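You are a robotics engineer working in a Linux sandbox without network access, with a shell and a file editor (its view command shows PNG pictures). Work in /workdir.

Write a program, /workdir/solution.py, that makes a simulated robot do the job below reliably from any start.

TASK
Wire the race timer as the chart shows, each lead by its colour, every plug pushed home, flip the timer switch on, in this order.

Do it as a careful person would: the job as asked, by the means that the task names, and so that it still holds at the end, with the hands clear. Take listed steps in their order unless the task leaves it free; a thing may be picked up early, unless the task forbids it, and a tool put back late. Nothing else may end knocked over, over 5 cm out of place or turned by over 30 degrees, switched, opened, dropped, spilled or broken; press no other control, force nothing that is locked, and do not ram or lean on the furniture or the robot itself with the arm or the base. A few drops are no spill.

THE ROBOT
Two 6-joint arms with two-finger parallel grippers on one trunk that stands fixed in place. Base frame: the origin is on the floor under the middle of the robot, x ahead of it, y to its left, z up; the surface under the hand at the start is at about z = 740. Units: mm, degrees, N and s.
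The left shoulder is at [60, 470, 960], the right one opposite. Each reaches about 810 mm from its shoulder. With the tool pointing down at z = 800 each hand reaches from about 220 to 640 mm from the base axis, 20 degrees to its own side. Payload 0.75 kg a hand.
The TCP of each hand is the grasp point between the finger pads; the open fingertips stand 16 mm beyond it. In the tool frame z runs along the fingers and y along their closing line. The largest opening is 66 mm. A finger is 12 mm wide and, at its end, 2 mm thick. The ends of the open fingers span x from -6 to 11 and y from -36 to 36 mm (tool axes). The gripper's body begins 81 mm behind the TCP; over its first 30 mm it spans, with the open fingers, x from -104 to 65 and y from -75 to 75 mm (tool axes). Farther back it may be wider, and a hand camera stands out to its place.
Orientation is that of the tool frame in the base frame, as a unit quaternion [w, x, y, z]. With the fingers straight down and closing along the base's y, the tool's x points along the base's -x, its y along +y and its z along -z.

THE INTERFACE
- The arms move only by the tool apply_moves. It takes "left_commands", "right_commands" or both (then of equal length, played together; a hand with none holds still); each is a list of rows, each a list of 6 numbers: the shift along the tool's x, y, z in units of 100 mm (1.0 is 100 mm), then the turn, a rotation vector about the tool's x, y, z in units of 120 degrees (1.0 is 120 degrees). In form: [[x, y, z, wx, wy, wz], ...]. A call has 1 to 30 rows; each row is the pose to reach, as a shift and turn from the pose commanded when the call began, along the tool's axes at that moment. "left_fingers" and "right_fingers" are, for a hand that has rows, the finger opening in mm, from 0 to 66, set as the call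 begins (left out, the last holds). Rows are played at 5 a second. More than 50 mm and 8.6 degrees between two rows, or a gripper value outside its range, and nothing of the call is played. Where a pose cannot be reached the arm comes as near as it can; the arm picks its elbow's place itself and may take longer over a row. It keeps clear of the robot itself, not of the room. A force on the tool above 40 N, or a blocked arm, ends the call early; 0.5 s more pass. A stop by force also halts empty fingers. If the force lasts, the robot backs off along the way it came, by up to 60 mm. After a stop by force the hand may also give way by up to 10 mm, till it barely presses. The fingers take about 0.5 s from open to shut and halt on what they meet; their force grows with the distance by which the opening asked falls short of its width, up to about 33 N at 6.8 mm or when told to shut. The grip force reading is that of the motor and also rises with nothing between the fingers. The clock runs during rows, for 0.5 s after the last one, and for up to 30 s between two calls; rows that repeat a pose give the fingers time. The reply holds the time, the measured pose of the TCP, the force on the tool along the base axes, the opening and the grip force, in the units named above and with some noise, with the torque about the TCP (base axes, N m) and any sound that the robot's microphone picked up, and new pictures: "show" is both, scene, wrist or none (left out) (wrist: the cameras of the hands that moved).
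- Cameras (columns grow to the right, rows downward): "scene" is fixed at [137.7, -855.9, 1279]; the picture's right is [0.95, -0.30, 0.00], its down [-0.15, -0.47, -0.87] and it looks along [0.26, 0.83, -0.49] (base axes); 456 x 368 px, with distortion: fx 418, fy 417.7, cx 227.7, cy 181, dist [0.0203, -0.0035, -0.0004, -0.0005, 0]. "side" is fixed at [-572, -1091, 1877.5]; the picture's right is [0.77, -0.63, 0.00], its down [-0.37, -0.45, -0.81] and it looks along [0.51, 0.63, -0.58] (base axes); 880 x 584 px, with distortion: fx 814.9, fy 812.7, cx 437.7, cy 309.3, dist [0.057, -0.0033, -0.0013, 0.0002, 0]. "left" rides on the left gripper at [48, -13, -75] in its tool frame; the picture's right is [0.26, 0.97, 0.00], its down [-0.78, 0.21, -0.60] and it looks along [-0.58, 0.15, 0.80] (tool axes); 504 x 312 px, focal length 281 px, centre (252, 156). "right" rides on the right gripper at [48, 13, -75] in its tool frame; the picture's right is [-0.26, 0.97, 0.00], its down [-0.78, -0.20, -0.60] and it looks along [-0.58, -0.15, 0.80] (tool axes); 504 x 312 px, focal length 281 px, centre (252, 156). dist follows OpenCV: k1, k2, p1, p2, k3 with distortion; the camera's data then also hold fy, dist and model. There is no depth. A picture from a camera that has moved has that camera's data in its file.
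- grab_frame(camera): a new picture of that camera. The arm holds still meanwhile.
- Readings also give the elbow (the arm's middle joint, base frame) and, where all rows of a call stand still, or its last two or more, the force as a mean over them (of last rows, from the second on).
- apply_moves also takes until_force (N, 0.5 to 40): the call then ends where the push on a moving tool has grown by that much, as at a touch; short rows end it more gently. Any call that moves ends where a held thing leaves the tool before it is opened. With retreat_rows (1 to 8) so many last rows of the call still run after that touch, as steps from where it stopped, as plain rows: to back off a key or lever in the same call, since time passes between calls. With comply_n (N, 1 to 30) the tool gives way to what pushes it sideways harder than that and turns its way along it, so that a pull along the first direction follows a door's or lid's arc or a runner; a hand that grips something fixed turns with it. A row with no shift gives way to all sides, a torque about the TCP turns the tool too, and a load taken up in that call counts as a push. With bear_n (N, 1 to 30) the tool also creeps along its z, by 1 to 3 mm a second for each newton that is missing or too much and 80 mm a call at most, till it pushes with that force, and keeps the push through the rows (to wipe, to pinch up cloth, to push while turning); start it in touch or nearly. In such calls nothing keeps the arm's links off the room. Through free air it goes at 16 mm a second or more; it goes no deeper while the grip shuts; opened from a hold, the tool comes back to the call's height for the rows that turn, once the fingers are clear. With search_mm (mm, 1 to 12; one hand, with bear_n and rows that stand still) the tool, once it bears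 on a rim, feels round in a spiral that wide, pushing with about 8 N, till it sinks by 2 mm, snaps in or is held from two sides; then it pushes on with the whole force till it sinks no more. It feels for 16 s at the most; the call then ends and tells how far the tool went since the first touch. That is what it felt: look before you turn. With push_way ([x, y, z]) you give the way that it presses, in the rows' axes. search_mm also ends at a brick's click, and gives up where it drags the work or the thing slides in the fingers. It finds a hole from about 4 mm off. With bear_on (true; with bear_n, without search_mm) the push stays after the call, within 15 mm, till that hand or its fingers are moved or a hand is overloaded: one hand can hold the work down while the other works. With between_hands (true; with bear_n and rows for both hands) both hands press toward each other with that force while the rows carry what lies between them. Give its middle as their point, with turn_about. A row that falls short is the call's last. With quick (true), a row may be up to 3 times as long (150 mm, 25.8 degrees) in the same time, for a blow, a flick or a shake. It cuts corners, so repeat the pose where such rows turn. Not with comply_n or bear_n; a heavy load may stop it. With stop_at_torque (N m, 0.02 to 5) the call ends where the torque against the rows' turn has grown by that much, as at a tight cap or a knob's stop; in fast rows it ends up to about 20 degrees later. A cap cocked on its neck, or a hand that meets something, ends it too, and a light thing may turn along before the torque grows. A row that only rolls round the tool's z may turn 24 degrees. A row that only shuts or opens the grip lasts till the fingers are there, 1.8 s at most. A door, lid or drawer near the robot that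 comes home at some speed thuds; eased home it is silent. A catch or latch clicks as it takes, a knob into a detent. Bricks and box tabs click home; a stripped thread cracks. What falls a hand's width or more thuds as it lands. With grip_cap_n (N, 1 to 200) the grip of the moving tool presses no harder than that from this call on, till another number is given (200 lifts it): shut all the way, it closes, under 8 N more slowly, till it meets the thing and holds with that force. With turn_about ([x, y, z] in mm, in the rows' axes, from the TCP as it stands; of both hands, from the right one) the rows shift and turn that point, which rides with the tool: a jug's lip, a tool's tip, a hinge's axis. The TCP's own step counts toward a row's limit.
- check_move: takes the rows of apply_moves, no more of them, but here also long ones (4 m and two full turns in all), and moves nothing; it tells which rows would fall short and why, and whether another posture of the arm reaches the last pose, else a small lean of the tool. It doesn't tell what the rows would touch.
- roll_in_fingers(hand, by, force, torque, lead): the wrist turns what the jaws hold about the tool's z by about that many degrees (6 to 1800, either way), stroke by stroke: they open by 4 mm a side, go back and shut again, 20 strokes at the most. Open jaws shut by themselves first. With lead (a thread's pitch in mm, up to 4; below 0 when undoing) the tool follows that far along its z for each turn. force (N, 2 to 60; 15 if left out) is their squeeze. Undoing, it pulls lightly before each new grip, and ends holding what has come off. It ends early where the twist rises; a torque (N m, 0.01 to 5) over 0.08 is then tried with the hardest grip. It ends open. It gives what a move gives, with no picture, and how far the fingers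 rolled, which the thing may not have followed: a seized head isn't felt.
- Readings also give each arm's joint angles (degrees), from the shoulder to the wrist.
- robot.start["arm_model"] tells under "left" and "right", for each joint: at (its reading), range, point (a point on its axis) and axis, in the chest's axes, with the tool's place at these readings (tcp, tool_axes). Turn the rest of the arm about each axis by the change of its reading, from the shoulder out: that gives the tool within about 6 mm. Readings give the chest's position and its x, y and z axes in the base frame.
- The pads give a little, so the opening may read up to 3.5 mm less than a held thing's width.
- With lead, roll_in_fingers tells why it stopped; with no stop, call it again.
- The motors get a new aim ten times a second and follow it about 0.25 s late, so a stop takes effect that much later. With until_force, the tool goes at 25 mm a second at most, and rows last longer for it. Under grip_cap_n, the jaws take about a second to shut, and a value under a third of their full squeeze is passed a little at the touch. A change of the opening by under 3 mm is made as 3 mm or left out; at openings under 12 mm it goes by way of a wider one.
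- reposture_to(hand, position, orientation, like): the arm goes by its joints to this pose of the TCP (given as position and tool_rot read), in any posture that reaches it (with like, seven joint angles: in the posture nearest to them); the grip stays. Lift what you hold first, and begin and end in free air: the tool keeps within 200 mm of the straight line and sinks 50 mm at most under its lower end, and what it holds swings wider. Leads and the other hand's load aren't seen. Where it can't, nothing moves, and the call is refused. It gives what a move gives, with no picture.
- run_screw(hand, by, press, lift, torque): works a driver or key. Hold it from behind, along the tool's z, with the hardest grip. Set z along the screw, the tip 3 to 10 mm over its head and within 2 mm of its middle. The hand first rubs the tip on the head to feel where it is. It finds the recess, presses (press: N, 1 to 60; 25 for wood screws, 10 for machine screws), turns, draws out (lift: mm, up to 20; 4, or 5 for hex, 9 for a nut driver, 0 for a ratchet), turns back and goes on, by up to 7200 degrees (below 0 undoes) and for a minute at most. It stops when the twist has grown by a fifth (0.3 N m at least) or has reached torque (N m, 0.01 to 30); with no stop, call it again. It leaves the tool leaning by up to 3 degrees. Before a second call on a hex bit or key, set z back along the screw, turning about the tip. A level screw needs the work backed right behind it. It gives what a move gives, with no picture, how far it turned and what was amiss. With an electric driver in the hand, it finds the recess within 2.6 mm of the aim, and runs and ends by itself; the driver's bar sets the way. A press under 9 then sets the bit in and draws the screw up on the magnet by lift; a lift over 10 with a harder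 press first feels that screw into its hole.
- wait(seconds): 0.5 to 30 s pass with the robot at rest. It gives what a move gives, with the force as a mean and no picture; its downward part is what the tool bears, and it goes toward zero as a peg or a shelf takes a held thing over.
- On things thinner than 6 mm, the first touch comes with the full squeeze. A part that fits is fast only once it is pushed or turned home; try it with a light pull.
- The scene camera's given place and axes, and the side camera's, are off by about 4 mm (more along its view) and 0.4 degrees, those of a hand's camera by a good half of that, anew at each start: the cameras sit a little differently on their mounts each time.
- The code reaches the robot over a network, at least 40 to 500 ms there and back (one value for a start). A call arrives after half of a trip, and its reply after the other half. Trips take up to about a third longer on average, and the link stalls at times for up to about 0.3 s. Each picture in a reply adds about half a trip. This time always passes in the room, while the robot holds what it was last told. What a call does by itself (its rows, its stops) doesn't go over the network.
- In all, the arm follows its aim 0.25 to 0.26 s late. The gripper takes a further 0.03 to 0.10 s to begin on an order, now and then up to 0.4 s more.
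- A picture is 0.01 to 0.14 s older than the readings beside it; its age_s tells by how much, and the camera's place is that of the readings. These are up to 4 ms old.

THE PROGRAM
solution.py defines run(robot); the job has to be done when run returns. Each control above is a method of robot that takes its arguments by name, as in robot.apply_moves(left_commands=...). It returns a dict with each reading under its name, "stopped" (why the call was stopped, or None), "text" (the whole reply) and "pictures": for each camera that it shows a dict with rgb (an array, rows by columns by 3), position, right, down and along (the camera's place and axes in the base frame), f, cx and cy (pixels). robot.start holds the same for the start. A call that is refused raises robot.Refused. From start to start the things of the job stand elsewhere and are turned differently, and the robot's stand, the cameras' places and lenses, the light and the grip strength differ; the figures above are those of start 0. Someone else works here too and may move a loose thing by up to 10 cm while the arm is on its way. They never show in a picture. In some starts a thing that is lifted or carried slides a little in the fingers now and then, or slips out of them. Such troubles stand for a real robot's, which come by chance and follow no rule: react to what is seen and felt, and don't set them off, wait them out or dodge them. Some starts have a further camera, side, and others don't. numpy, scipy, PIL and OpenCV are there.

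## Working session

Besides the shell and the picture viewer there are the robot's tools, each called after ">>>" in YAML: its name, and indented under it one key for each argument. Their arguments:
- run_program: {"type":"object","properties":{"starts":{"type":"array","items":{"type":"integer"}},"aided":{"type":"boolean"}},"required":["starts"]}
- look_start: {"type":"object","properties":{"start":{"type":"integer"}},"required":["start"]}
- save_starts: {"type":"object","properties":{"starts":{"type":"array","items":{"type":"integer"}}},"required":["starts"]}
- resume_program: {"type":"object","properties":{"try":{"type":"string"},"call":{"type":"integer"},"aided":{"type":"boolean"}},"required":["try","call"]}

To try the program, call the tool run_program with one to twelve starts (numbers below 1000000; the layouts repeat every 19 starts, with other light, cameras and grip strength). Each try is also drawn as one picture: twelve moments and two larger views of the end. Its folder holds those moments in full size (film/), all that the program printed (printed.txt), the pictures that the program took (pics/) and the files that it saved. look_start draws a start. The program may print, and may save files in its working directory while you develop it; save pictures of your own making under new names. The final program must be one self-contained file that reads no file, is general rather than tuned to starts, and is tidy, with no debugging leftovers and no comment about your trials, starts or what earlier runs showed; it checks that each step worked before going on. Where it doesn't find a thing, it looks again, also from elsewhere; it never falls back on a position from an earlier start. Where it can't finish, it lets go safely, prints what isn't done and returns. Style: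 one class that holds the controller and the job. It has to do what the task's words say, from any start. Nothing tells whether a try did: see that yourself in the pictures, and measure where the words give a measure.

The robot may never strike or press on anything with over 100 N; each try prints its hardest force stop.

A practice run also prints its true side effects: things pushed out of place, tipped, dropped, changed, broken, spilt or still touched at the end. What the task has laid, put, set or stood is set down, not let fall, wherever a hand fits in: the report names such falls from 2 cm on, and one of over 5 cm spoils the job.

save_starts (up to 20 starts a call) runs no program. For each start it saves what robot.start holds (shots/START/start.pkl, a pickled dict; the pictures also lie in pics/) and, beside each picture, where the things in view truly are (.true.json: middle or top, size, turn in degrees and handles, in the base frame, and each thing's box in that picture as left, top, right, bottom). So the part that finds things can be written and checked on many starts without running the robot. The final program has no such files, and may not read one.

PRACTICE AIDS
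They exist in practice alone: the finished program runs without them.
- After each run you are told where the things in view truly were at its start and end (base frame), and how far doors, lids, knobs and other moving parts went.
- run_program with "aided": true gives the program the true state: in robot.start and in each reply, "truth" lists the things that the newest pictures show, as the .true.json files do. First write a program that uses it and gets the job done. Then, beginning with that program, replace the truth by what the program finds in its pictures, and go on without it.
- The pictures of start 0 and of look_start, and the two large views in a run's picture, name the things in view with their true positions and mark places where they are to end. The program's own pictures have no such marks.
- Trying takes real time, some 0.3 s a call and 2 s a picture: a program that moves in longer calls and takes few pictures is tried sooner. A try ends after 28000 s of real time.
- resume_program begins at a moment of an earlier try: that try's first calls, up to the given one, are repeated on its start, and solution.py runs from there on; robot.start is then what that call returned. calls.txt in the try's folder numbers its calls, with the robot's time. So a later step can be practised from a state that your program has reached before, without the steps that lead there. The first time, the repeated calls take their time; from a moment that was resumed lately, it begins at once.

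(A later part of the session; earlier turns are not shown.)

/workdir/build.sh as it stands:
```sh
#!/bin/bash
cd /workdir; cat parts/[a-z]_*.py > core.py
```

```bash
cd /workdir && cat tmp/devjob.py tmp/tr.sh tmp/f.py
```

```text
import sys, pickle, time; sys.path.insert(0,'/workdir')
from core import *
np.set_printoptions(precision=1,suppress=True,linewidth=200)
class Spy:
    def __init__(s,robot): s.r=robot; s.start=robot.start; s.Refused=robot.Refused; s.truth=robot.start.get('truth'); s.n=0
    def grab_frame(s,**k):
        s.n+=1; r=s.r.grab_frame(**k); s.truth=r.get('truth'); return r
    def apply_moves(s,**k): s.n+=1; return s.r.apply_moves(**k)
    def wait(s,**k): s.n+=1; return s.r.wait(**k)
class Dev(RaceTimerJob):
    def __init__(s,robot,state=None):
        robot=Spy(robot)
        if state:
            s.__dict__.update(pickle.load(open(state,'rb'))); s.robot=robot; robot.n=s.ncall
            if 'left_position' in robot.start: s.reply=robot.start
        else: super().__init__(robot); s.truth0=robot.start.get('truth')
        s.views=[]; s.calls=[]; s.talk=False
    def mark(s,name):
        s.ncall=s.robot.n
        print('MARK',name,'t',s.reply['clock'],'call',s.ncall)
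        d={k:v for k,v in s.__dict__.items() if k not in('robot','views','calls')}; d['reply']={k:v for k,v in s.reply.items() if k!='pictures'}
        pickle.dump(d,open(name+'.pkl','wb'))
    def view(s,hand,*a,**k):
        v=super().view(hand,*a,**k); v['tag']=sys._getframe(1).f_code.co_name; v['open']=s.opening(hand); v['clock']=s.reply['clock']; v['base']=s.base_pose(); v['truth']=s.robot.truth; v['call']=s.robot.n; s.views.append(v); return v
    def play(s,hand,aims,fingers=None):
        ok=super().play(hand,aims,fingers); r=s.reply
        extra=[l for l in r['text'].split('\n') if not l.startswith(('left','right','chest','clock'))]
        s.calls.append((hand,s.aims[hand],s.reading(hand),s.tool(hand),{k:v for k,v in r.items() if k not in('pictures','truth')},s.robot.n))
        if s.talk or not ok:
            s.log(f"  #{s.robot.n} {r['clock']:.1f}",hand[0],'aim-read',offset(s.reading(hand),s.aims[hand])[:3],'true',s.tool(hand)[:3,3],'F',r[hand+'_force'],'w',s.opening(hand),(r['stopped'] or '')[:90])
        return ok
    def truth(s):
        return s.robot.grab_frame(camera='side').get('truth',[])
    def save(s):
        s.log('END',[(c,p[:2]) for c,p,h,t in s.snap() if not any(abs(p[1]-y)<3 and p[0]>-(15.5 if c in('grey','black') else 12.5) and k==c for y,k in SOCKETS.values())]); V=[]
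        for w in s.views:
            w={k:v for k,v in w.items() if k not in('even','maps')}; w['hidden']=np.packbits(w['hidden']); V.append(w)
        pickle.dump(dict(views=V,calls=s.calls,errors=s.errors,cov=s.covariance,base=s.base,mounts=s.mounts,given=s.given_mounts,truth=s.truth0),open('log.pkl','wb'))
    def origin(s):
        sw=[t for t in s.truth0 if 'switch' in t['name']][0]['centre']; return np.array([sw[0]-48,sw[1]+47,740])
    def true_plugs(s,colour,T=None):
        return [(np.array(t['centre'])-s.origin(),t.get('yaw'),t.get('tilt')) for t in (T or s.truth()) if t['name']==colour+' plug']
    def log(s,*a): print(f"[{s.reply['clock']:.0f} #{s.robot.n} v{len(s.views)-1}]",*a,file=open('trace.txt','a'))
    def near(s,colour,p):
        T=s.robot.truth
        if not T: return None
        c=[(np.array(t['centre'])-s.origin(),t.get('yaw'),t.get('tilt')) for t in T if t['name']==colour+' plug']
        return min(c,key=lambda c:np.linalg.norm(c[0]-p)) if c else None
    def snap(s):
        T=[]
        for cam in ('scene','side'):
            if cam in s.robot.start['pictures'] and s.truth0: T+=[t for t in s.robot.grab_frame(camera=cam).get('truth',[]) if t['name'].endswith(' plug') and not any(t['name']==u['name'] and np.linalg.norm(np.subtract(t['centre'],u['centre']))<5 for u in T)]
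        return [(t['name'].split()[0],np.array(t['centre'])-s.origin(),t['yaw']+90,t['tilt']) for t in T]
    def next_move(s):
        s.step=getattr(s,'step',0)+1; assert s.step<=getattr(s,'limit',99); T=s.snap(); s.ncall=s.robot.n
        d={k:v for k,v in s.__dict__.items() if k not in('robot','views','calls')}; d['reply']={k:v for k,v in s.reply.items() if k!='pictures'}
        t=time.process_time(); m=super().next_move(); d['move']=m; d['T']=T
        pickle.dump(d,open(f's{s.step}.pkl','wb'))
        s.log('STEP',s.step,'cpu %.1f'%(time.process_time()-t),' '.join(c[:3]+':'+','.join('%.2f'%e['quality'] for e in s.ends.get(c,[])) for c in s.waiting() if min([e['quality'] for e in s.ends.get(c,[])],default=0)<SURE))
        return m
    def attempt(s,step,*a):
        def f(*a):
            try: step(*a)
            except RuntimeError as e: s.log('  SETBACK',e); raise
        return super().attempt(f,*a)
    def inspect(s):
        s.ninsp=getattr(s,'ninsp',0)+1; s.mark(f'insp{s.ninsp}'); s.log('INSPECT'); super().inspect()
    def switch_on(s):
        s.mark('switch'); s.log('SWITCH'); super().switch_on()
    def reseat(s,socket,gap):
        s.log('  reseat',socket); super().reseat(socket,gap)
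    def back_off(s,hand):
        x=s.tip(hand)[0]; r=super().back_off(hand); s.log('   back',r,'%.1f'%(s.tip(hand)[0]-x)); return r
    def pick(s,m):
        P=m['plug']['pose']; s.log('  pick',m['plug']['colour'],m['hand'],'t',m['tilt'],'lean',m['lean'],'->',m['socket'],'cost %.1f q %.2f crowd %.1f'%(m['cost'],m['plug']['quality'],m['plug']['crowding']),P[:2,3],'%.0f'%heading_of(P))
        super().pick(m); v=s.views[-1]
        s.log('  held w',s.opening(m['hand']),'fit %.2f %.2f %.2f'%(s.views[-3]['held'][1],s.views[-2]['held'][1],v['held'][1]),'rise %.1f Fz %.0f'%(s.rise,[c for c in s.calls if c[4][m['hand']+'_gripper_width']>20][-2][4][m['hand']+'_force'][2]),'grip',offset(np.eye(4),hold_pose(m['tilt'])@s.grip)[[0,2,4]],'truth',s.near(s.held,P[:3,3]))
    def put_down(s,hand,spot):
        super().put_down(hand,spot); s.log('  put',spot)
    def sight_socket(s,hand,socket):
        t0=s.tip(hand); g=s.grip; r=super().sight_socket(hand,socket); v=s.views[-1]; H=socket_place(socket); P=s.held_plug(hand)
        n=s.near(s.held,H)
        s.log('   sight',sys._getframe(1).f_code.co_name,r,'tip',t0-H,'->',s.tip(hand)-H,'dgrip',offset(np.eye(4),inverse(g)@s.grip)[[0,2,4]],'fit %.2f'%v['held'][1],v['fit'][1],v['fit'][2],'true',None if n is None else (n[0]-H+((36+PLUGS[s.held][1])/2,0,0),n[1]+90,n[2]))
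        return r
    def feel_face(s,hand,socket):
        r=super().feel_face(hand,socket); s.log('   felt %.1f'%s.felt); return r
    def push(s,hand,mouth):
        d0=s.tip(hand)[0]-mouth[0]
        r=super().push(hand,mouth); s.log('   push','%.1f'%d0,' '.join(f"{f}:{d:.1f}{'S'*sn}({sk:.1f},{F[0]:.0f})" for f,d,sn,sk,F in s.pushed),'STOP'*bool(s.calls[-2][4]['stopped'])); return r
    def tip_over(s,hand,colour):
        super().tip_over(hand,colour); s.log('  tipped',s.tipping)
    def standing_out(s,socket):
        r=super().standing_out(socket); v=s.views[-1]; n=s.near(SOCKETS[socket][1],socket_place(socket)); s.log('CHECK',socket,r and round(r,1),'fit %.2f'%v['held'][1],None if n is None else n[0]-socket_place(socket)); return r
    def look_at_switch(s,hand):
        r=super().look_at_switch(hand); s.log('KNOB',hand,'%.1f'%r,[t['now'] for t in s.robot.truth or [] if 'switch' in t['name']]); return r
    def insert(s,hand,socket):
        super().insert(hand,socket); s.log('  IN',socket)
#!/bin/bash
# tr.sh RUN [from] [to]
grep -v "sight \|felt\|STEP\|CHECK.*fit 0.[6-9]\|CHECK.*fit 1.00\|push.*S[-0-9]" /workdir/runs/$1/trace.txt | sed 's/array//g; s/[()]//g; s/  */ /g; s/\. / /g; s/\.\]/]/g; s/\.,/,/g' | sed "s/ #[0-9]* v/ v/; s/fit [0-9. ]*rise/rise/; s/ lean 0//" | cut -c1-${W:-190} | sed -n "${2:-1},${3:-400}p"
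import sys; sys.path.insert(0,'/workdir')
from core import *; import pickle, time
from PIL import Image
np.set_printoptions(precision=1,suppress=True,linewidth=200)
def load(run):
    D=pickle.load(open(f'/workdir/runs/{run}/log.pkl','rb'))
    for v in D['views']:
        v['even']=cv2.GaussianBlur(16 * np.sqrt(v['rgb'].astype(np.float32) + 4), (0, 0), 0.7)
        v['hidden']=np.unpackbits(v['hidden'])[:312*504].reshape(312,504)>0
    if D['truth']:
        sw=[t for t in D['truth'] if 'switch' in t['name']][0]['centre']; D['O']=np.array([sw[0]-48,sw[1]+47,740])
    return D
def draw(v,colour,P,z=4,h=62):
    c=project(v,P[:3,3]); M=np.array([[z,0,-z*(c[0]-h)],[0,z,-z*(c[1]-h)]])
    im=cv2.warpAffine((255*(v['rgb']/255.)**.7).astype(np.uint8),M,(int(2*h*z),int(2*h*z)),flags=cv2.INTER_CUBIC)
    pts=plug_edges(colour,place(inverse(P),v['pose'][:3,3]))[0]
    for u in project(v,place(P,np.vstack([pts[::2],[(13+PLUGS[colour][1],0,0)]]))): cv2.circle(im,tuple(np.round(M@np.r_[u,1]).astype(int)),1,(255,0,255),-1)
    return im
def sheet(ims,n,path='/workdir/tmp/z.png'):
    ims=list(ims)
    while len(ims)%n and len(ims)>n: ims.append(ims[0]*0)
    Image.fromarray(np.vstack([np.hstack(ims[i:i+n]) for i in range(0,len(ims),n)])).save(path)
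COL={'red':(255,0,0),'blue':(0,80,255),'yellow':(255,220,0),'black':(255,0,255),'grey':(0,255,0)}
def boxes(v,cam=None):
    cam=v['pose'] if cam is None else cam
    im=(255*(v['rgb']/255.)**.7).astype(np.uint8); im[v['hidden']]//=2
    for u in project(v,np.vstack([box_edges(cam,4)[0]]+[socket_place(n) for n in SOCKETS]),cam):
        if abs(u).max()<1e3: cv2.circle(im,tuple(np.round(u).astype(int)),1,(255,0,255),-1)
    return im
```

```bash
cd /workdir && ./build.sh && python -c "import core" && cp core.py old/core_020.py
```

```text
(no output)
```

>>> run_program:
  starts: [57,58,59,60,61,62,63,64,65,66]
  aided: true

```text
start 57: the program ran to its end; ended at 1176 s after 615 calls; force stops 0; side effects: none; picture: runs/020_start57/film.png
truly, at the start (base frame, mm): red lead middle [329.0, 181.0, 743.0]; red plug middle [295.0, 392.0, 746.0], turned 9.0 degrees; red plug middle [363.0, -31.0, 746.0], turned -171.0 degrees; black lead middle [333.0, -224.0, 743.0]; black plug middle [285.0, -96.0, 746.0], turned 20.0 degrees; black plug middle [381.0, -352.0, 746.0], turned -160.0 degrees; grey lead middle [387.0, 379.0, 743.0]; grey plug middle [346.0, 509.0, 746.0], turned 18.0 degrees; grey plug middle [428.0, 249.0, 746.0], turned -162.0 degrees; blue lead middle [414.0, -219.0, 743.0]; blue plug middle [422.0, -5.0, 746.0], turned -2.0 degrees; blue plug middle [405.0, -432.0, 746.0], turned 179.0 degrees; yellow lead middle [399.0, -70.0, 743.0]; yellow plug middle [409.0, 128.0, 746.0], turned -2.0 degrees; yellow plug middle [366.0, -265.0, 746.0], turned 164.0 degrees; timer switch middle [528.0, -12.0, 816.0], slid to 0.0 (shut 0.0, open 15.0)
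truly, at the end (base frame, mm): red lead middle [383.0, -90.0, 760.0]; red plug middle [469.0, 35.0, 780.0], turned -90.0 degrees; red plug middle [469.0, -240.0, 780.0], turned -91.0 degrees; black lead middle [394.0, 156.0, 770.0]; black plug middle [466.0, 211.0, 781.0], turned -91.0 degrees; black plug middle [467.0, 115.0, 780.0], turned -90.0 degrees; grey lead middle [393.0, -84.0, 776.0]; grey plug middle [466.0, -45.0, 780.0], turned -90.0 degrees; grey plug middle [466.0, -140.0, 780.0], turned -89.0 degrees; blue lead middle [381.0, -148.0, 758.0]; blue plug middle [469.0, -5.0, 780.0], turned -89.0 degrees; blue plug middle [469.0, -280.0, 780.0], turned -90.0 degrees; yellow lead middle [379.0, 197.0, 762.0]; yellow plug middle [469.0, 305.0, 780.0], turned -90.0 degrees; yellow plug middle [469.0, 75.0, 780.0], turned -90.0 degrees; timer switch middle [528.0, -27.0, 816.0], slid to 15.0 (shut 0.0, open 15.0)
truly, parts that move: timer switch slides from 0 (shut) to 15 (open) mm: 0 at the start, 0 to 15 on the way, 15 at the end
Setback: the grey plug is not under the fingers
MARK insp1 t 1127.0 call 576
MARK switch t 1149.3 call 597
All leads are plugged in and the timer is on.

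start 58: the program ran to its end; ended at 1755 s after 835 calls; force stops 0; side effects: none; picture: runs/020_start58/film.png
truly, at the start (base frame, mm): red lead middle [385.0, 140.0, 743.0]; red plug middle [346.0, 351.0, 746.0], turned 10.0 degrees; red plug middle [424.0, -70.0, 746.0], turned -170.0 degrees; black lead middle [347.0, -184.0, 745.0]; black plug middle [378.0, -50.0, 746.0], turned -18.0 degrees; black plug middle [339.0, -319.0, 746.0], turned -179.0 degrees; grey lead middle [513.0, 275.0, 743.0]; grey plug middle [546.0, 408.0, 746.0], turned -14.0 degrees; grey plug middle [480.0, 143.0, 746.0], turned 166.0 degrees; blue lead middle [347.0, -200.0, 743.0]; blue plug middle [286.0, 4.0, 746.0], turned 20.0 degrees; blue plug middle [398.0, -408.0, 746.0], turned -165.0 degrees; yellow lead middle [475.0, 86.0, 743.0]; yellow plug middle [460.0, 284.0, 746.0], turned 4.0 degrees; yellow plug middle [490.0, -113.0, 746.0], turned -176.0 degrees; timer switch middle [578.0, -62.0, 816.0], slid to 0.0 (shut 0.0, open 15.0)
truly, at the end (base frame, mm): red lead middle [429.0, -145.0, 760.0]; red plug middle [519.0, -290.0, 780.0], turned -90.0 degrees; black lead middle [490.0, 27.0, 763.0]; black plug middle [473.0, -65.0, 751.0], turned 121.0 degrees; black plug middle [439.0, 128.0, 750.0], turned -12.0 degrees; grey lead middle [513.0, 275.0, 743.0]; grey plug middle [546.0, 408.0, 746.0], turned -14.0 degrees; grey plug middle [480.0, 143.0, 746.0], turned 166.0 degrees; blue lead middle [431.0, -197.0, 758.0]; blue plug middle [519.0, -55.0, 780.0], turned -90.0 degrees; blue plug middle [519.0, -330.0, 780.0], turned -90.0 degrees; yellow lead middle [414.0, 241.0, 743.0]; yellow plug middle [381.0, 437.0, 746.0],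 turned 6.0 degrees; yellow plug middle [462.0, 48.0, 746.0], turned -163.0 degrees; timer switch middle [578.0, -62.0, 816.0], slid to 0.0 (shut 0.0, open 15.0)
truly, parts that move: timer switch slides from 0 (shut) to 15 (open) mm: 0 at the start, 0 to 0 on the way, 0 at the end
Setback: the fingers shut to 16.8 mm on the black plug
Setback: the fingers shut to 16.8 mm on the black plug
Setback: the fingers shut to 17.0 mm on the black plug
Setback: the fingers shut to 17.0 mm on the black plug
Setback: the fingers shut to 17.0 mm on the black plug
Setback: the fingers shut to 16.8 mm on the black plug
Setback: the fingers shut to 17.0 mm on the black plug
Setback: the black plug is not where it was seen
Setback: the fingers shut to 17.0 mm on the black plug
Setback: the black plug is not where it was seen
Setback: the black plug is not where it was seen
Setback: the fingers shut to 17.0 mm on the black plug
MARK insp1 t 1554.4 call 735
MARK insp2 t 1623.0 call 768
MARK insp3 t 1684.8 call 800
Not done: plug home in the gate box socket, plug home in the battery socket, plug home in the timer power socket, plug home in the timer gate socket, plug home in the timer lane 1 socket, plug home in the timer screen socket, plug home in the screen socket, switch on

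start 59: the program ran to its end; ended at 998 s after 522 calls; force stops 0; side effects: none; picture: runs/020_start59/film.png
truly, at the start (base frame, mm): red lead middle [349.0, 79.0, 743.0]; red plug middle [283.0, 283.0, 746.0], turned 18.0 degrees; red plug middle [414.0, -125.0, 746.0], turned -162.0 degrees; black lead middle [328.0, -317.0, 743.0]; black plug middle [350.0, -182.0, 746.0], turned -9.0 degrees; black plug middle [306.0, -452.0, 746.0], turned 171.0 degrees; grey lead middle [404.0, 224.0, 743.0]; grey plug middle [439.0, 356.0, 746.0], turned -10.0 degrees; grey plug middle [392.0, 87.0, 746.0], turned 170.0 degrees; blue lead middle [465.0, -308.0, 743.0]; blue plug middle [463.0, -94.0, 746.0], turned 1.0 degrees; blue plug middle [468.0, -522.0, 746.0], turned -179.0 degrees; yellow lead middle [433.0, -32.0, 743.0]; yellow plug middle [402.0, 165.0, 746.0], turned 9.0 degrees; yellow plug middle [464.0, -228.0, 746.0], turned -171.0 degrees; timer switch middle [578.0, -62.0, 816.0], slid to 0.0 (shut 0.0, open 15.0)
truly, at the end (base frame, mm): red lead middle [430.0, -148.0, 760.0]; red plug middle [519.0, -15.0, 780.0], turned -89.0 degrees; red plug middle [519.0, -290.0, 780.0], turned -90.0 degrees; black lead middle [443.0, 104.0, 772.0]; black plug middle [517.0, 160.0, 780.0], turned -90.0 degrees; black plug middle [517.0, 65.0, 780.0], turned -90.0 degrees; grey lead middle [443.0, -140.0, 773.0]; grey plug middle [516.0, -96.0, 781.0], turned -89.0 degrees; grey plug middle [516.0, -190.0, 780.0], turned -90.0 degrees; blue lead middle [431.0, -197.0, 759.0]; blue plug middle [519.0, -55.0, 780.0], turned -89.0 degrees; blue plug middle [519.0, -330.0, 780.0], turned -90.0 degrees; yellow lead middle [430.0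, 146.0, 760.0]; yellow plug middle [519.0, 255.0, 780.0], turned -90.0 degrees; yellow plug middle [519.0, 25.0, 780.0], turned -90.0 degrees; timer switch middle [578.0, -78.0, 816.0], slid to 15.0 (shut 0.0, open 15.0)
truly, parts that move: timer switch slides from 0 (shut) to 15 (open) mm: 0 at the start, 0 to 15 on the way, 15 at the end
Setback: the grey plug does not sit well in the fingers
MARK insp1 t 948.2 call 483
MARK switch t 971.4 call 504
All leads are plugged in and the timer is on.

start 60: the program ran to its end; ended at 948 s after 465 calls; force stops 0; side effects: none; picture: runs/020_start60/film.png
truly, at the start (base frame, mm): red lead middle [321.0, 150.0, 743.0]; red plug middle [287.0, 360.0, 746.0], turned 5.0 degrees; red plug middle [363.0, -58.0, 746.0], turned -169.0 degrees; black lead middle [263.0, -133.0, 743.0]; black plug middle [248.0, 3.0, 746.0], turned 6.0 degrees; black plug middle [278.0, -269.0, 746.0], turned -174.0 degrees; grey lead middle [354.0, 353.0, 743.0]; grey plug middle [387.0, 484.0, 746.0], turned -16.0 degrees; grey plug middle [320.0, 221.0, 746.0], turned 164.0 degrees; blue lead middle [313.0, -215.0, 743.0]; blue plug middle [326.0, -1.0, 746.0], turned -3.0 degrees; blue plug middle [300.0, -428.0, 746.0], turned 177.0 degrees; yellow lead middle [446.0, -89.0, 743.0]; yellow plug middle [442.0, 109.0, 746.0], turned 1.0 degrees; yellow plug middle [451.0, -288.0, 746.0], turned -179.0 degrees; timer switch middle [528.0, -12.0, 816.0], slid to 0.0 (shut 0.0, open 15.0)
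truly, at the end (base frame, mm): red lead middle [380.0, -97.0, 760.0]; red plug middle [469.0, 35.0, 780.0], turned -90.0 degrees; red plug middle [469.0, -240.0, 780.0], turned -90.0 degrees; black lead middle [394.0, 154.0, 772.0]; black plug middle [467.0, 210.0, 780.0], turned -90.0 degrees; black plug middle [467.0, 115.0, 780.0], turned -91.0 degrees; grey lead middle [394.0, -84.0, 771.0]; grey plug middle [466.0, -45.0, 780.0], turned -90.0 degrees; grey plug middle [466.0, -141.0, 780.0], turned -89.0 degrees; blue lead middle [381.0, -147.0, 759.0]; blue plug middle [469.0, -5.0, 780.0], turned -90.0 degrees; blue plug middle [469.0, -280.0, 780.0], turned -90.0 degrees; yellow lead middle [380.0, 197.0, 760.0]; yellow plug middle [469.0, 305.0, 780.0], turned -90.0 degrees; yellow plug middle [469.0, 75.0, 780.0], turned -90.0 degrees; timer switch middle [528.0, -28.0, 816.0], slid to 15.0 (shut 0.0, open 15.0)
truly, parts that move: timer switch slides from 0 (shut) to 15 (open) mm: 0 at the start, 0 to 15 on the way, 15 at the end
MARK insp1 t 894.1 call 426
MARK switch t 919.5 call 447
All leads are plugged in and the timer is on.

start 61: the program ran to its end; ended at 4022 s after 2133 calls; force stops 0; side effects: none; picture: runs/020_start61/film.png
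truly, at the start (base frame, mm): red lead middle [264.0, 196.0, 743.0]; red plug middle [296.0, 407.0, 746.0], turned -9.0 degrees; red plug middle [232.0, -16.0, 746.0], turned 171.0 degrees; black lead middle [338.0, -265.0, 743.0]; black plug middle [276.0, -143.0, 746.0], turned 27.0 degrees; black plug middle [400.0, -387.0, 746.0], turned -153.0 degrees; grey lead middle [380.0, 355.0, 743.0]; grey plug middle [331.0, 482.0, 746.0], turned 21.0 degrees; grey plug middle [430.0, 227.0, 746.0], turned -159.0 degrees; blue lead middle [395.0, -155.0, 743.0]; blue plug middle [448.0, 52.0, 746.0], turned -15.0 degrees; blue plug middle [341.0, -362.0, 747.0], turned 165.0 degrees; yellow lead middle [375.0, 62.0, 743.0]; yellow plug middle [361.0, 260.0, 746.0], turned 5.0 degrees; yellow plug middle [376.0, -135.0, 746.0], turned 176.0 degrees; timer switch middle [528.0, -12.0, 816.0], slid to 0.0 (shut 0.0, open 15.0)
truly, at the end (base frame, mm): red lead middle [264.0, 196.0, 743.0]; red plug middle [296.0, 407.0, 746.0], turned -9.0 degrees; red plug middle [232.0, -16.0, 746.0], turned 171.0 degrees; black lead middle [316.0, -109.0, 747.0]; black plug middle [333.0, 17.0, 746.0], turned 2.0 degrees; black plug middle [251.0, -225.0, 746.0], turned 156.0 degrees; grey lead middle [381.0, 355.0, 743.0]; grey plug middle [333.0, 482.0, 746.0], turned 22.0 degrees; grey plug middle [430.0, 227.0, 746.0], turned -159.0 degrees; blue lead middle [378.0, -140.0, 760.0]; blue plug middle [469.0, -5.0, 780.0], turned -101.0 degrees; blue plug middle [469.0, -279.0, 780.0], turned -91.0 degrees; yellow lead middle [358.0, 285.0, 743.0]; yellow plug middle [302.0, 474.0, 746.0], turned 31.0 degrees; yellow plug middle [368.0, 88.0, 746.0], turned -179.0 degrees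; timer switch middle [528.0, -12.0, 816.0], slid to 0.0 (shut 0.0, open 15.0)
truly, parts that move: timer switch slides from 0 (shut) to 15 (open) mm: 0 at the start, 0 to 0 on the way, 0 at the end
MARK insp1 t 1344.6 call 718
MARK insp2 t 2654.5 call 1406
MARK insp3 t 4010.1 call 2126
Not done: plug home in the gate box socket, plug home in the battery socket, plug home in the timer power socket, plug home in the timer gate socket, plug home in the timer lane 1 socket, plug home in the timer screen socket, plug home in the screen socket, plug home in the finish lane 1 socket, switch on

start 62: the program ran to its end; ended at 1045 s after 545 calls; force stops 0; side effects: none; picture: runs/020_start62/film.png
truly, at the start (base frame, mm): red lead middle [331.0, 268.0, 743.0]; red plug middle [305.0, 480.0, 746.0], turned 6.0 degrees; red plug middle [356.0, 56.0, 746.0], turned -174.0 degrees; black lead middle [240.0, -244.0, 743.0]; black plug middle [243.0, -107.0, 746.0], turned -1.0 degrees; black plug middle [238.0, -381.0, 746.0], turned 179.0 degrees; grey lead middle [333.0, 355.0, 745.0]; grey plug middle [356.0, 489.0, 746.0], turned -12.0 degrees; grey plug middle [316.0, 219.0, 747.0], turned 175.0 degrees; blue lead middle [391.0, -124.0, 744.0]; blue plug middle [400.0, 77.0, 746.0], turned 17.0 degrees; blue plug middle [351.0, -327.0, 746.0], turned 178.0 degrees; yellow lead middle [381.0, -60.0, 743.0]; yellow plug middle [363.0, 138.0, 746.0], turned 5.0 degrees; yellow plug middle [399.0, -258.0, 746.0], turned -176.0 degrees; timer switch middle [528.0, -12.0, 816.0], slid to 0.0 (shut 0.0, open 15.0)
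truly, at the end (base frame, mm): red lead middle [386.0, -92.0, 758.0]; red plug middle [469.0, 35.0, 780.0], turned -90.0 degrees; red plug middle [469.0, -240.0, 780.0], turned -90.0 degrees; black lead middle [394.0, 154.0, 772.0]; black plug middle [467.0, 210.0, 780.0], turned -91.0 degrees; black plug middle [467.0, 115.0, 780.0], turned -91.0 degrees; grey lead middle [394.0, -146.0, 760.0]; grey plug middle [368.0, -47.0, 749.0], turned 27.0 degrees; grey plug middle [465.0, -140.0, 781.0], turned -90.0 degrees; blue lead middle [383.0, -146.0, 757.0]; blue plug middle [469.0, -5.0, 780.0], turned -90.0 degrees; blue plug middle [469.0, -280.0, 780.0], turned -90.0 degrees; yellow lead middle [380.0, 197.0, 760.0]; yellow plug middle [469.0, 305.0, 780.0], turned -90.0 degrees; yellow plug middle [469.0, 75.0, 780.0], turned -90.0 degrees; timer switch middle [528.0, -12.0, 816.0], slid to 0.0 (shut 0.0, open 15.0)
truly, parts that move: timer switch slides from 0 (shut) to 15 (open) mm: 0 at the start, 0 to 0 on the way, 0 at the end
MARK insp1 t 957.9 call 475
MARK insp2 t 987.3 call 499
MARK insp3 t 1017.0 call 523
Not done: plug home in the timer screen socket, switch on

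start 63: the program ran to its end; ended at 3029 s after 1442 calls; force stops 0; side effects: none; picture: runs/020_start63/film.png
truly, at the start (base frame, mm): red lead middle [417.0, 41.0, 744.0]; red plug middle [402.0, 253.0, 746.0], turned 0.0 degrees; red plug middle [426.0, -170.0, 746.0], turned 178.0 degrees; black lead middle [398.0, -296.0, 743.0]; black plug middle [346.0, -170.0, 746.0], turned 22.0 degrees; black plug middle [450.0, -423.0, 746.0], turned -158.0 degrees; grey lead middle [432.0, 254.0, 743.0]; grey plug middle [378.0, 380.0, 746.0], turned 23.0 degrees; grey plug middle [486.0, 129.0, 746.0], turned -157.0 degrees; blue lead middle [362.0, -181.0, 743.0]; blue plug middle [381.0, 32.0, 746.0], turned -5.0 degrees; blue plug middle [342.0, -394.0, 746.0], turned 175.0 degrees; yellow lead middle [449.0, -58.0, 744.0]; yellow plug middle [444.0, 119.0, 747.0], turned -24.0 degrees; yellow plug middle [494.0, -241.0, 746.0], turned -180.0 degrees; timer switch middle [578.0, -62.0, 816.0], slid to 0.0 (shut 0.0, open 15.0)
truly, at the end (base frame, mm): red lead middle [435.0, -145.0, 762.0]; red plug middle [519.0, -15.0, 780.0], turned -90.0 degrees; red plug middle [519.0, -290.0, 780.0], turned -91.0 degrees; black plug middle [516.0, 160.0, 780.0], turned 48.0 degrees; black plug middle [516.0, 65.0, 780.0], turned -132.0 degrees; grey lead middle [446.0, -124.0, 766.0]; grey plug middle [516.0, -95.0, 780.0], turned -91.0 degrees; grey plug middle [514.0, -188.0, 780.0], turned -98.0 degrees; blue lead middle [433.0, -188.0, 758.0]; blue plug middle [519.0, -55.0, 780.0], turned -90.0 degrees; blue plug middle [519.0, -330.0, 780.0], turned -91.0 degrees; yellow lead middle [433.0, 127.0, 759.0]; yellow plug middle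 [519.0, 255.0, 780.0], turned -90.0 degrees; yellow plug middle [519.0, 25.0, 780.0], turned -91.0 degrees; timer switch middle [578.0, -78.0, 816.0], slid to 15.0 (shut 0.0, open 15.0)
truly, parts that move: timer switch slides from 0 (shut) to 15 (open) mm: 0 at the start, 0 to 15 on the way, 15 at the end
Setback: the fingers shut to 17.4 mm on the blue plug
Setback: the fingers shut to 17.2 mm on the blue plug
Setback: the fingers came down on something at the red plug
Setback: the fingers came down on something at the red plug
Setback: the fingers came down on something at the red plug
Setback: the fingers came down on something at the red plug
Setback: the fingers came down on something at the red plug
Setback: the fingers came down on something at the red plug
Setback: the fingers came down on something at the red plug
MARK insp1 t 1524.9 call 717
Setback: the fingers shut to 2.6 mm on the black plug
MARK insp2 t 2870.0 call 1346
MARK insp3 t 2965.6 call 1402
MARK switch t 2994.1 call 1423
All leads are plugged in and the timer is on.

start 64: the program ran to its end; ended at 873 s after 368 calls; force stops 0; side effects: none; picture: runs/020_start64/film.png
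truly, at the start (base frame, mm): red lead middle [315.0, 231.0, 743.0]; red plug middle [345.0, 443.0, 746.0], turned -8.0 degrees; red plug middle [284.0, 20.0, 746.0], turned 172.0 degrees; black lead middle [332.0, -295.0, 743.0]; black plug middle [297.0, -163.0, 746.0], turned 15.0 degrees; black plug middle [366.0, -428.0, 746.0], turned -165.0 degrees; grey lead middle [450.0, 118.0, 743.0]; grey plug middle [457.0, 254.0, 746.0], turned -3.0 degrees; grey plug middle [443.0, -19.0, 746.0], turned 177.0 degrees; blue lead middle [423.0, -169.0, 743.0]; blue plug middle [413.0, 45.0, 746.0], turned 2.0 degrees; blue plug middle [428.0, -383.0, 746.0], turned -178.0 degrees; yellow lead middle [383.0, 7.0, 743.0]; yellow plug middle [357.0, 204.0, 746.0], turned 7.0 degrees; yellow plug middle [408.0, -191.0, 746.0], turned -174.0 degrees; timer switch middle [528.0, -112.0, 816.0], slid to 0.0 (shut 0.0, open 15.0)
truly, at the end (base frame, mm): red lead middle [312.0, 232.0, 743.0]; red plug middle [345.0, 444.0, 746.0], turned -8.0 degrees; red plug middle [284.0, 20.0, 746.0], turned 172.0 degrees; black lead middle [245.0, 46.0, 743.0]; black plug middle [249.0, 182.0, 746.0], turned -7.0 degrees; grey lead middle [450.0, 118.0, 743.0]; grey plug middle [457.0, 254.0, 746.0], turned -3.0 degrees; grey plug middle [443.0, -19.0, 746.0], turned 177.0 degrees; blue lead middle [417.0, 125.0, 743.0]; blue plug middle [422.0, 336.0, 746.0], turned 0.0 degrees; yellow lead middle [381.0, 267.0, 743.0]; yellow plug middle [425.0, 452.0, 746.0], turned -27.0 degrees; timer switch middle [528.0, -112.0, 816.0], slid to 0.0 (shut 0.0, open 15.0)
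truly, parts that move: timer switch slides from 0 (shut) to 15 (open) mm: 0 at the start, 0 to 0 on the way, 0 at the end
Setback: the fingers came down on something at the blue plug
Setback: the fingers came down on something at the blue plug
Setback: the fingers came down on something at the blue plug
Setback: the fingers came down on something at the blue plug
Setback: the fingers came down on something at the blue plug
Setback: the fingers came down on something at the blue plug
Setback: the fingers came down on something at the blue plug
Setback: the fingers came down on something at the blue plug
Setback: the fingers came down on something at the blue plug
Setback: the fingers came down on something at the blue plug
Setback: the fingers came down on something at the blue plug
Setback: the fingers came down on something at the blue plug
MARK insp1 t 865.9 call 365
MARK insp2 t 865.9 call 365
MARK insp3 t 865.9 call 365
Not done: plug home in the gate box socket, plug home in the battery socket, plug home in the timer power socket, plug home in the timer gate socket, plug home in the timer lane 1 socket, plug home in the timer lane 2 socket, plug home in the timer screen socket, plug home in the screen socket, plug home in the finish lane 1 socket, plug home in the finish lane 2 socket, switch on

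start 65: the program ran to its end; ended at 1178 s after 611 calls; force stops 0; side effects: none; picture: runs/020_start65/film.png
truly, at the start (base frame, mm): red lead middle [378.0, 340.0, 743.0]; red plug middle [402.0, 553.0, 746.0], turned -7.0 degrees; red plug middle [353.0, 128.0, 746.0], turned 173.0 degrees; black lead middle [297.0, -142.0, 743.0]; black plug middle [301.0, -6.0, 746.0], turned -2.0 degrees; black plug middle [293.0, -279.0, 746.0], turned 178.0 degrees; grey lead middle [413.0, 299.0, 743.0]; grey plug middle [397.0, 435.0, 746.0], turned 7.0 degrees; grey plug middle [429.0, 163.0, 746.0], turned -173.0 degrees; blue lead middle [363.0, -133.0, 743.0]; blue plug middle [313.0, 75.0, 746.0], turned 13.0 degrees; blue plug middle [412.0, -341.0, 746.0], turned -167.0 degrees; yellow lead middle [408.0, 69.0, 743.0]; yellow plug middle [394.0, 268.0, 746.0], turned 4.0 degrees; yellow plug middle [423.0, -129.0, 746.0], turned -176.0 degrees; timer switch middle [528.0, -12.0, 816.0], slid to 0.0 (shut 0.0, open 15.0)
truly, at the end (base frame, mm): red lead middle [382.0, -93.0, 760.0]; red plug middle [469.0, 35.0, 780.0], turned -91.0 degrees; red plug middle [469.0, -240.0, 780.0], turned -91.0 degrees; black lead middle [393.0, 155.0, 771.0]; black plug middle [466.0, 210.0, 780.0], turned -91.0 degrees; black plug middle [467.0, 116.0, 780.0], turned -91.0 degrees; grey lead middle [394.0, -82.0, 773.0]; grey plug middle [466.0, -45.0, 781.0], turned -90.0 degrees; grey plug middle [466.0, -140.0, 780.0], turned -89.0 degrees; blue lead middle [381.0, -147.0, 759.0]; blue plug middle [469.0, -5.0, 780.0], turned -90.0 degrees; blue plug middle [469.0, -280.0, 780.0], turned -90.0 degrees; yellow lead middle [380.0,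 196.0, 761.0]; yellow plug middle [469.0, 305.0, 780.0], turned -90.0 degrees; yellow plug middle [469.0, 75.0, 780.0], turned -90.0 degrees; timer switch middle [528.0, -27.0, 816.0], slid to 15.0 (shut 0.0, open 15.0)
truly, parts that move: timer switch slides from 0 (shut) to 15 (open) mm: 0 at the start, 0 to 15 on the way, 15 at the end
Setback: the grey plug sits too far forward or back in the fingers
MARK insp1 t 1127.0 call 572
MARK switch t 1150.5 call 593
All leads are plugged in and the timer is on.

start 66: the program ran to its end; ended at 1268 s after 629 calls; force stops 5, the hardest at 46 N; side effects: none; picture: runs/020_start66/film.png
truly, at the start (base frame, mm): red lead middle [341.0, 312.0, 743.0]; red plug middle [326.0, 525.0, 746.0], turned 4.0 degrees; red plug middle [355.0, 98.0, 746.0], turned -176.0 degrees; black lead middle [290.0, -277.0, 743.0]; black plug middle [296.0, -140.0, 746.0], turned -2.0 degrees; black plug middle [285.0, -414.0, 746.0], turned 178.0 degrees; grey lead middle [422.0, 281.0, 743.0]; grey plug middle [434.0, 417.0, 746.0], turned -5.0 degrees; grey plug middle [408.0, 145.0, 746.0], turned 175.0 degrees; blue lead middle [403.0, -175.0, 743.0]; blue plug middle [346.0, 31.0, 746.0], turned 15.0 degrees; blue plug middle [458.0, -382.0, 746.0], turned -164.0 degrees; yellow lead middle [432.0, -72.0, 743.0]; yellow plug middle [455.0, 125.0, 746.0], turned -4.0 degrees; yellow plug middle [392.0, -266.0, 747.0], turned 163.0 degrees; timer switch middle [528.0, -12.0, 816.0], slid to 0.0 (shut 0.0, open 15.0)
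truly, at the end (base frame, mm): red lead middle [378.0, -103.0, 761.0]; red plug middle [468.0, 35.0, 780.0], turned -89.0 degrees; red plug middle [469.0, -240.0, 780.0], turned -90.0 degrees; black lead middle [166.0, -205.0, 740.0]; black plug middle [215.0, -96.0, 746.0], turned -53.0 degrees; black plug middle [231.0, -295.0, 746.0], turned -118.0 degrees; grey lead middle [269.0, -370.0, 743.0]; grey plug middle [216.0, -255.0, 747.0], turned 60.0 degrees; grey plug middle [250.0, -501.0, 746.0], turned 162.0 degrees; blue lead middle [380.0, -146.0, 759.0]; blue plug middle [469.0, -5.0, 780.0], turned -90.0 degrees; blue plug middle [469.0, -280.0, 780.0], turned -90.0 degrees; yellow lead middle [306.0, -221.0, 750.0]; yellow plug middle [223.0, -217.0, 747.0], turned 17.0 degrees; yellow plug middle [279.0, -242.0, 747.0], turned 116.0 degrees; timer switch middle [528.0, -12.0, 816.0], slid to 0.0 (shut 0.0, open 15.0)
truly, parts that move: timer switch slides from 0 (shut) to 15 (open) mm: 0 at the start, 0 to 0 on the way, 0 at the end
Setback: the left arm was stopped near its goal
Setback: the left arm was stopped near its goal
Setback: the fingers came down on something at the yellow plug
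Setback: the fingers came down on something at the yellow plug
Setback: the left arm was stopped near its goal
Setback: the grey plug sits too far forward or back in the fingers
Setback: the fingers shut to 1.9 mm on the yellow plug
Setback: the black plug is not where it was seen
Setback: the fingers came down on something at the yellow plug
Setback: the fingers came down on something at the yellow plug
Setback: the fingers came down on something at the yellow plug
Setback: the fingers came down on something at the yellow plug
MARK insp1 t 1230.7 call 602
MARK insp2 t 1242.3 call 610
MARK insp3 t 1254.1 call 618
Not done: plug home in the gate box socket, plug home in the battery socket, plug home in the timer power socket, plug home in the timer gate socket, plug home in the timer screen socket, plug home in the screen socket, switch on
```

```bash
cd /workdir; for s in 58 61; do echo == $s; W=170 tmp/tr.sh 020_start$s 1 48; done
```

```text
== 58
[82 v19] pick yellow left t 14 -> None cost 5.1 q 0.97 crowd 0.0 [-68.7 295.8] 94
[112 v22] held w 11.8 rise -0.9 Fz 8 grip [2.6 0.1 0.1] truth [-74, 297, 44], 5.0, 90
[124 v22] put [-145 440 76.2]
[137 v25] pick red left t 14 -> None cost 10.1 q 0.99 crowd 0.0 [-182.2 363 ] 100
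[161 v28] held w 11.8 rise -1.7 Fz 8 grip [3.8 0.3 0 ] truth [-188, 363, 44], 10.0, 89
[172 v28] put [-205 440 76.4]
[182 v30] pick black right t 14 -> None cost 14.6 q 0.98 crowd 0.0 [-151 -35.6] 72
[208 v33] held w 11.8 rise -1.6 Fz 8 grip [ 3.8 -0 -0.3] truth [-151, -39, 43], -19.0, 89
[220 v33] put [-225 120 69.8]
[243 v38] pick blue right t 20 -> timer lane 2 cost 4.6 q 0.91 crowd 5.1 [-242.7 16.7] 112
[266 v41] held w 11.8 rise -1.2 Fz 7 grip [ 0.9 -0.1 0.5] truth [-244, 14, 39], 19.0, 88
[298 v43] push 4.0 10:8.30.2,-8 14:13.7S-0.4,-10 
[302 v43] IN timer lane 2
[315 v47] pick black right t 14 -> None cost 32.4 q 0.99 crowd 0.0 [-170 -120] -167
[340 v50] held w 11.8 rise -1.8 Fz 1 grip [-0.1 -0.2 1 ] truth [-172, -122, 45], 103.0, 88
[351 v50] put [-225 -40 -158.7]
[374 v53] pick black right t 14 -> None cost 20.8 q 0.98 crowd 0.0 [-226.9 -41.3] -166
[406 v56] held w 11.8 rise -1.8 Fz 6 grip [ 1.3 -0 0.4] truth [-227, -45, 43], 103.0, 90
[416 v56] put [-225 -40 -153.4]
[446 v63] pick black right t 8 -> None cost 21.2 q 0.95 crowd 0.0 [-228.1 -40.9] -161
[471 v66] held w 11.8 rise -1.9 Fz 8 grip [-0.4 -0.2 0.8] truth [-228, -46, 43], 109.0, 91
[492 v66] put [-225 -160 -108]
[497 v67] pick black right t 36 -> None cost 39.1 q 0.98 crowd 0.0 [-216.3 -139.9] -17
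[518 v70] held w 11.8 rise -1.2 Fz 5 grip [-0.2 0.1 0.9] truth [-216, -143, 46], -107.0, 88
[533 v70] put [-225 200 86.1]
[550 v73] pick black left t 14 -> None cost 11.1 q 0.92 crowd 0.0 [-212.2 181.8] 38
[574 v76] held w 11.8 rise -1.4 Fz 6 grip [ 1.1 0.1 -0.1] truth [-213, 180, 44], -56.0, 89
[589 v76] put [-145 560 70]
[625 v84] pick blue right t 14 -> finish lane 2 cost 1.5 q 0.99 crowd 1.6 [-136.4 -363.1] -71
[647 v87] held w 11.8 rise -2.7 Fz 6 grip [ 3.1 0.1 -0.3] truth [-141, -367, 44], -164.0, 90
[704 v95] push 3.9 10:7.8-1.3,-2 14:9.60.4,-10 18:14.0S-1.0,-10 
[708 v95] IN finish lane 2
[708 v95] pick red left t 14 -> None cost 6.5 q 0.97 crowd 0.0 [-130.6 128.2] -92
[733 v98] held w 11.8 rise -0.7 Fz 11 grip [ 2.1 -0 0 ] truth [-134, 126, 42], 179.0, 90
[746 v98] put [-175 -40 -85.1]
[764 v101] pick red right t 14 -> finish lane 1 cost 7.8 q 0.97 crowd 3.4 [-171.1 -40.8] -90
[790 v104] held w 11.8 rise -0.9 Fz 7 grip [-1.5 -0.2 1.2] truth [-170, -44, 46], 179.0, 92
[849 v112] push 2.7 10:7.1-1.8,-3 14:10.2-1.5,-10 18:13.8S-1.4,-12 
[852 v112] IN finish lane 1
[862 v114] pick red right t 28 -> timer lane 1 cost 4.4 q 0.94 crowd 3.9 [-195.6 78.7] 119
[888 v117] held w 11.8 rise 2.6 Fz 7 grip [ 0.6 -2.8 0.4] truth [-197, 75, 37], 28.0, 91
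[928 v120] push 4.9 10:8.50.6,-8 14:11.20.5,-18 18:13.5S-0.2,-22 
[931 v120] IN timer lane 1
[975 v128] pick black left t 14 -> None cost 36.4 q 1.00 crowd 0.0 [-88.4 153.1] 88
[999 v130] SETBACK the fingers shut to 16.8 mm on the black plug
[1031 v136] pick black left t 20 -> None cost 40.4 q 0.99 crowd 0.0 [-87.8 151.2] 86
[1054 v138] SETBACK the fingers shut to 16.8 mm on the black plug
[1080 v142] pick black left t 8 -> None cost 35.3 q 1.00 crowd 0.0 [-86.3 148.9] 81
== 61
[77 v19] pick yellow left t 14 -> None cost 5.3 q 0.97 crowd 0.0 [-118 222.5] 95
[103 v22] held w 11.8 rise -2.3 Fz 2 grip [ 4.9 -0 0.2] truth [-120, 225, 43], 6.0, 92
[114 v22] put [-175 440 121.8]
[123 v24] pick black right t 14 -> None cost 15.0 q 0.99 crowd 0.0 [ -77.5 -427.5] -63
[143 v27] held w 11.8 rise -2.0 Fz 8 grip [ 1.4 -0.1 -0.1] truth [ -81, -418, 43], -154.0, 89
[153 v27] put [-205 -440 -90.5]
[169 v30] pick blue right t 14 -> finish lane 2 cost 3.0 q 0.97 crowd 0.0 [-164.8 -383.5] -88
[189 v33] held w 11.8 rise -1.9 Fz 7 grip [ 1 -0.2 0.2] truth [-168, -383, 45], 179.0, 91
[241 v41] push 2.3 10:7.7-1.7,-4 14:9.7-0.0,-12 18:14.4S-1.0,-10 
[244 v41] IN finish lane 2
[254 v44] pick black right t 14 -> None cost 23.6 q 0.93 crowd 0.8 [-179.5 -209.4] 119
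[276 v47] held w 11.8 rise -0.5 Fz 9 grip [-1.8 -0.4 0.6] truth [-181, -208, 45], 27.0, 90
[287 v47] put [-175 -40 63]
[295 v49] pick black right t 14 -> None cost 17.4 q 0.96 crowd 0.0 [-151.8 -309.3] -91
[313 v52] held w 11.8 rise -1.5 Fz 8 grip [-0.2 -0.3 0.7] truth [-156, -310, 45], 177.0, 90
[322 v52] put [-205 -280 -73.6]
[332 v54] pick black right t 14 -> None cost 13.0 q 0.96 crowd 0.0 [-174.5 -49.5] 100
[352 v57] held w 11.8 rise -1.1 Fz 9 grip [ 3 -0 -0.4] truth [-168, -40, 47], 9.0, 89
[361 v57] put [-205 -40 89.2]
[370 v59] pick blue right t 20 -> timer lane 2 cost 1.4 q 0.99 crowd 2.3 [-93.9 -19.8] 35
[387 v62] held w 11.8 rise -0.3 Fz 7 grip [ 0.7 -0.1 0.2] truth [-94, -21, 42], 62.0, 89
[417 v65] push 3.9 10:8.8-0.2,-6 14:14.0S-0.1,-11 
[420 v65] IN timer lane 2
[426 v67] pick black right t 14 lean -10 -> None cost 15.9 q 0.96 crowd 0.0 [-174.9 -295.3] -117
[447 v70] held w 11.8 rise -1.1 Fz 9 grip [ 0.1 -1.6 0.1] truth [-180, -295, 44], 152.0, 91
[458 v70] put [-225 -280 -73]
[465 v72] pick black right t 14 -> None cost 11.8 q 0.95 crowd 0.0 [-149.8 -54.6] 107
[485 v75] held w 11.8 rise -0.8 Fz 7 grip [ 1 -0.3 -0.3] truth [-153, -55, 44], 15.0, 88
[495 v75] put [-205 -40 85.4]
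[503 v77] pick black right t 8 lean -10 -> None cost 13.3 q 0.97 crowd 0.0 [-182.3 -285.9] -120
[522 v80] held w 11.8 rise -1.0 Fz 10 grip [-0.7 -1.9 -0.1] truth [-184, -285, 46], 149.0, 91
[534 v80] put [-225 -280 -70.1]
[541 v82] pick black right t 14 -> None cost 10.2 q 0.95 crowd 0.0 [-159.6 -57.2] 109
[561 v85] held w 11.8 rise -1.1 Fz 7 grip [-1.1 -0.2 0.6] truth [-162, -58, 44], 16.0, 89
[571 v85] put [-205 -40 84.9]
[578 v87] pick black right t 14 lean -10 -> None cost 13.3 q 0.95 crowd 0.0 [-179 -288.3] -115
[597 v90] held w 11.8 rise -0.6 Fz 12 grip [ 0.9 -2.1 -0.2] truth [-181, -289, 45], 154.0, 89
[608 v90] put [-225 -280 -70]
[616 v92] pick black right t 14 -> None cost 10.0 q 0.93 crowd 0.0 [-165.6 -57.5] 112
[635 v95] held w 11.8 rise -1.1 Fz 5 grip [-0.4 -0.3 0.9] truth [-165, -58, 43], 20.0, 90
[645 v95] put [-205 -40 85.4]
[652 v97] pick black right t 8 -> None cost 12.6 q 0.96 crowd 0.0 [-180 -288.8] -113
[672 v100] held w 11.8 rise -1.6 Fz 7 grip [ 1.3 -0.3 0.7] truth [-180, -287, 46], 156.0, 89
[682 v100] put [-225 -280 -70.8]
[690 v102] pick black right t 14 -> None cost 10.4 q 0.95 crowd 0.0 [-159.7 -55.1] 110
[710 v105] held w 11.8 rise -1.3 Fz 7 grip [-1.4 -0.3 0.3] truth [-161, -54, 44], 18.0, 89
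[720 v105] put [-205 -40 85.1]
[727 v107] pick black right t 8 -> None cost 13.0 q 0.98 crowd 0.0 [-178.8 -288.9] -112
```

```bash
cd /workdir && cat tmp/sim.py tmp/t15.py tmp/t17.py
```

```text
# offline planner rollouts
from t16 import *
import core,os
def make(s,jit=0):
    O,L=layout(s); j=RaceTimerJob.__new__(RaceTimerJob); st=pickle.load(open(f'/workdir/shots/{s}/start.pkl','rb'))
    j.shoulders={h:np.add(st['arm_model'][h]['point'][1],st['chest position']) for h in HANDS}; j.base=pose(-O); j.errors=np.zeros(64)
    j.filled=set(); j.failures=[]; j.shifts=dict.fromkeys(PLUGS,0); j.cords={}; j.ends={}; j.hand='left'
    for c,P in L.items():
        S=[]
        for (p,h),(q,_) in zip(P,P[::-1]):
            d=bearing((p-q)[:2]); S.append(np.r_[p[:2],wrap(d+(h-d+90)%180-90)])
        j.cords[c]=lay_cord(*S,LENGTHS[c])
    return j
def see(j):
    for c,cord in j.cords.items():
        j.ends[c]=[dict(colour=c,pose=spot_pose(s),quality=1,crowding=3*float(sum(ramp(distance_from(k,s[:2]),18,8) for o,k in j.cords.items() if o!=c)),**({'socket':1} if any(SOCKETS[n][1]==c and np.hypot(s[0]+13,s[1]-SOCKETS[n][0])<15 for n in j.filled) else {})) for s in end_spots(cord)]
def pic(j,m=None,text=''):
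    im=canvas()
    for c,cord in j.cords.items():
        cv2.polylines(im,[np.array([px(p) for p in cord])],False,BG[c],1,cv2.LINE_AA)
        for s in end_spots(cord): cv2.line(im,px(s[:2]-13*toward(s[2])),px(s[:2]+15*toward(s[2])),BG[c],4)
    if m:
        for k,col in((0,(255,0,255)),(-1,(0,200,200))): cv2.polylines(im,[np.array([px(p) for p in m['shapes'][:,k]])],False,col,1,cv2.LINE_AA)
    cv2.putText(im,text,(2,134),0,.4,(0,0,0)); return im
def rollout(s,ims=None):
    j=make(s); out=[]; tot=0; pl=0
    for n in range(int(os.environ.get("N",24))):
        if not j.waiting(): break
        see(j); m=j.next_move()
        if m is None: out.append('STUCK'); break
        c=m['plug']['colour']; far=m['shapes'][:,-1]; steps=np.linalg.norm(np.diff(far,axis=0,prepend=far[:1]),axis=1)
        hit=''.join(o[0].upper() if o!='black' else 'K' for o,k in j.cords.items() if o!=c and (steps*(distance_from(k,far)<12)).sum()>15); pl+=len(hit)
        tot+=m['cost']; t=f"{c[0].upper() if c!='black' else 'K'}{'>' if m['socket'] else '~'}{m['cost']:.0f}"+(f'({hit.lower()})' if hit else ''); out.append(t)
        j.cords[c]=m['shapes'][-1]
        if m['socket']: j.filled.add(m['socket'])
        else: j.shifts[c]+=1
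        if ims is not None and (not m['socket'] or j.empty_sockets(c)): ims.append(pic(j,m,f"{s}: {t} {m['hand'][0]}{m['tilt']} {m['socket'] or ''}"))
    print(s,len(out),'%.0f'%tot,pl,' '.join(out),flush=True)
if __name__=='__main__':
    a=sys.argv[1:]
    if a[0]=='lazy': core.LAZY=a.pop(0)
    if a[0].isalpha(): core.ORDER=tuple({'B':'blue','G':'grey','R':'red','Y':'yellow','K':'black'}[k] for k in a.pop(0))
    ims=[]
    for s in map(int,a): ims.append(pic(make(s),None,str(s))); rollout(s,ims)
    if len(a)<4: sheet(ims,3)
# views of several runs: RUN:i,j,k ...
from f import *
ims=[]
for a in sys.argv[1:]:
    run,idx=a.split(':'); D=pickle.load(open(f'../runs/{run}/log.pkl','rb'))
    for i in map(int,idx.split(',')):
        v=D['views'][i]; im=(255*(v['rgb']/255.)**.7).astype(np.uint8)[::-1,::-1].copy(); cv2.putText(im,f"{run[-2:]} v{i} {v['tag']} {v['hand']} t{v['clock']:.0f}",(2,14),0,.5,(0,255,0)); ims.append(im)
sheet(ims,3)
# table mosaics from views: RUN:a-b
from f import *
def mosaic(V,s=1.2):
    xs,ys=np.arange(20,-330,-1/s),np.arange(600,-600,-1/s)
    P=np.stack(np.meshgrid(xs,ys,[3.],indexing='ij'),-1)[:,:,0]
    best=np.full(P.shape[:2],1e9); out=np.zeros(P.shape,np.uint8)
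    for v in V:
        u=project(v,P); ok=in_sight(v,u)&((P-v['pose'][:3,3])@v['pose'][:3,2]>20); d=np.linalg.norm(P-v['pose'][:3,3],axis=2)
        m=ok&(d<best); best[m]=d[m]; out[m]=cv2.remap(v['rgb'],u.astype(np.float32),None,cv2.INTER_CUBIC)[m]
    return out
if __name__=='__main__':
    ims=[]
    for a in sys.argv[1:]:
        run=a.split(':')[0]; D=load(run); V=D['views']
        if ':' in a: lo,hi=map(int,a.split(':')[1].split('-')); V=V[lo:hi+1]
        else: V=[v for v in V if v['tag']=='look'][:10]
        im=mosaic(V); cv2.putText(im,a,(2,14),0,.5,(0,255,0)); ims.append(im)
    sheet(ims,1)
```

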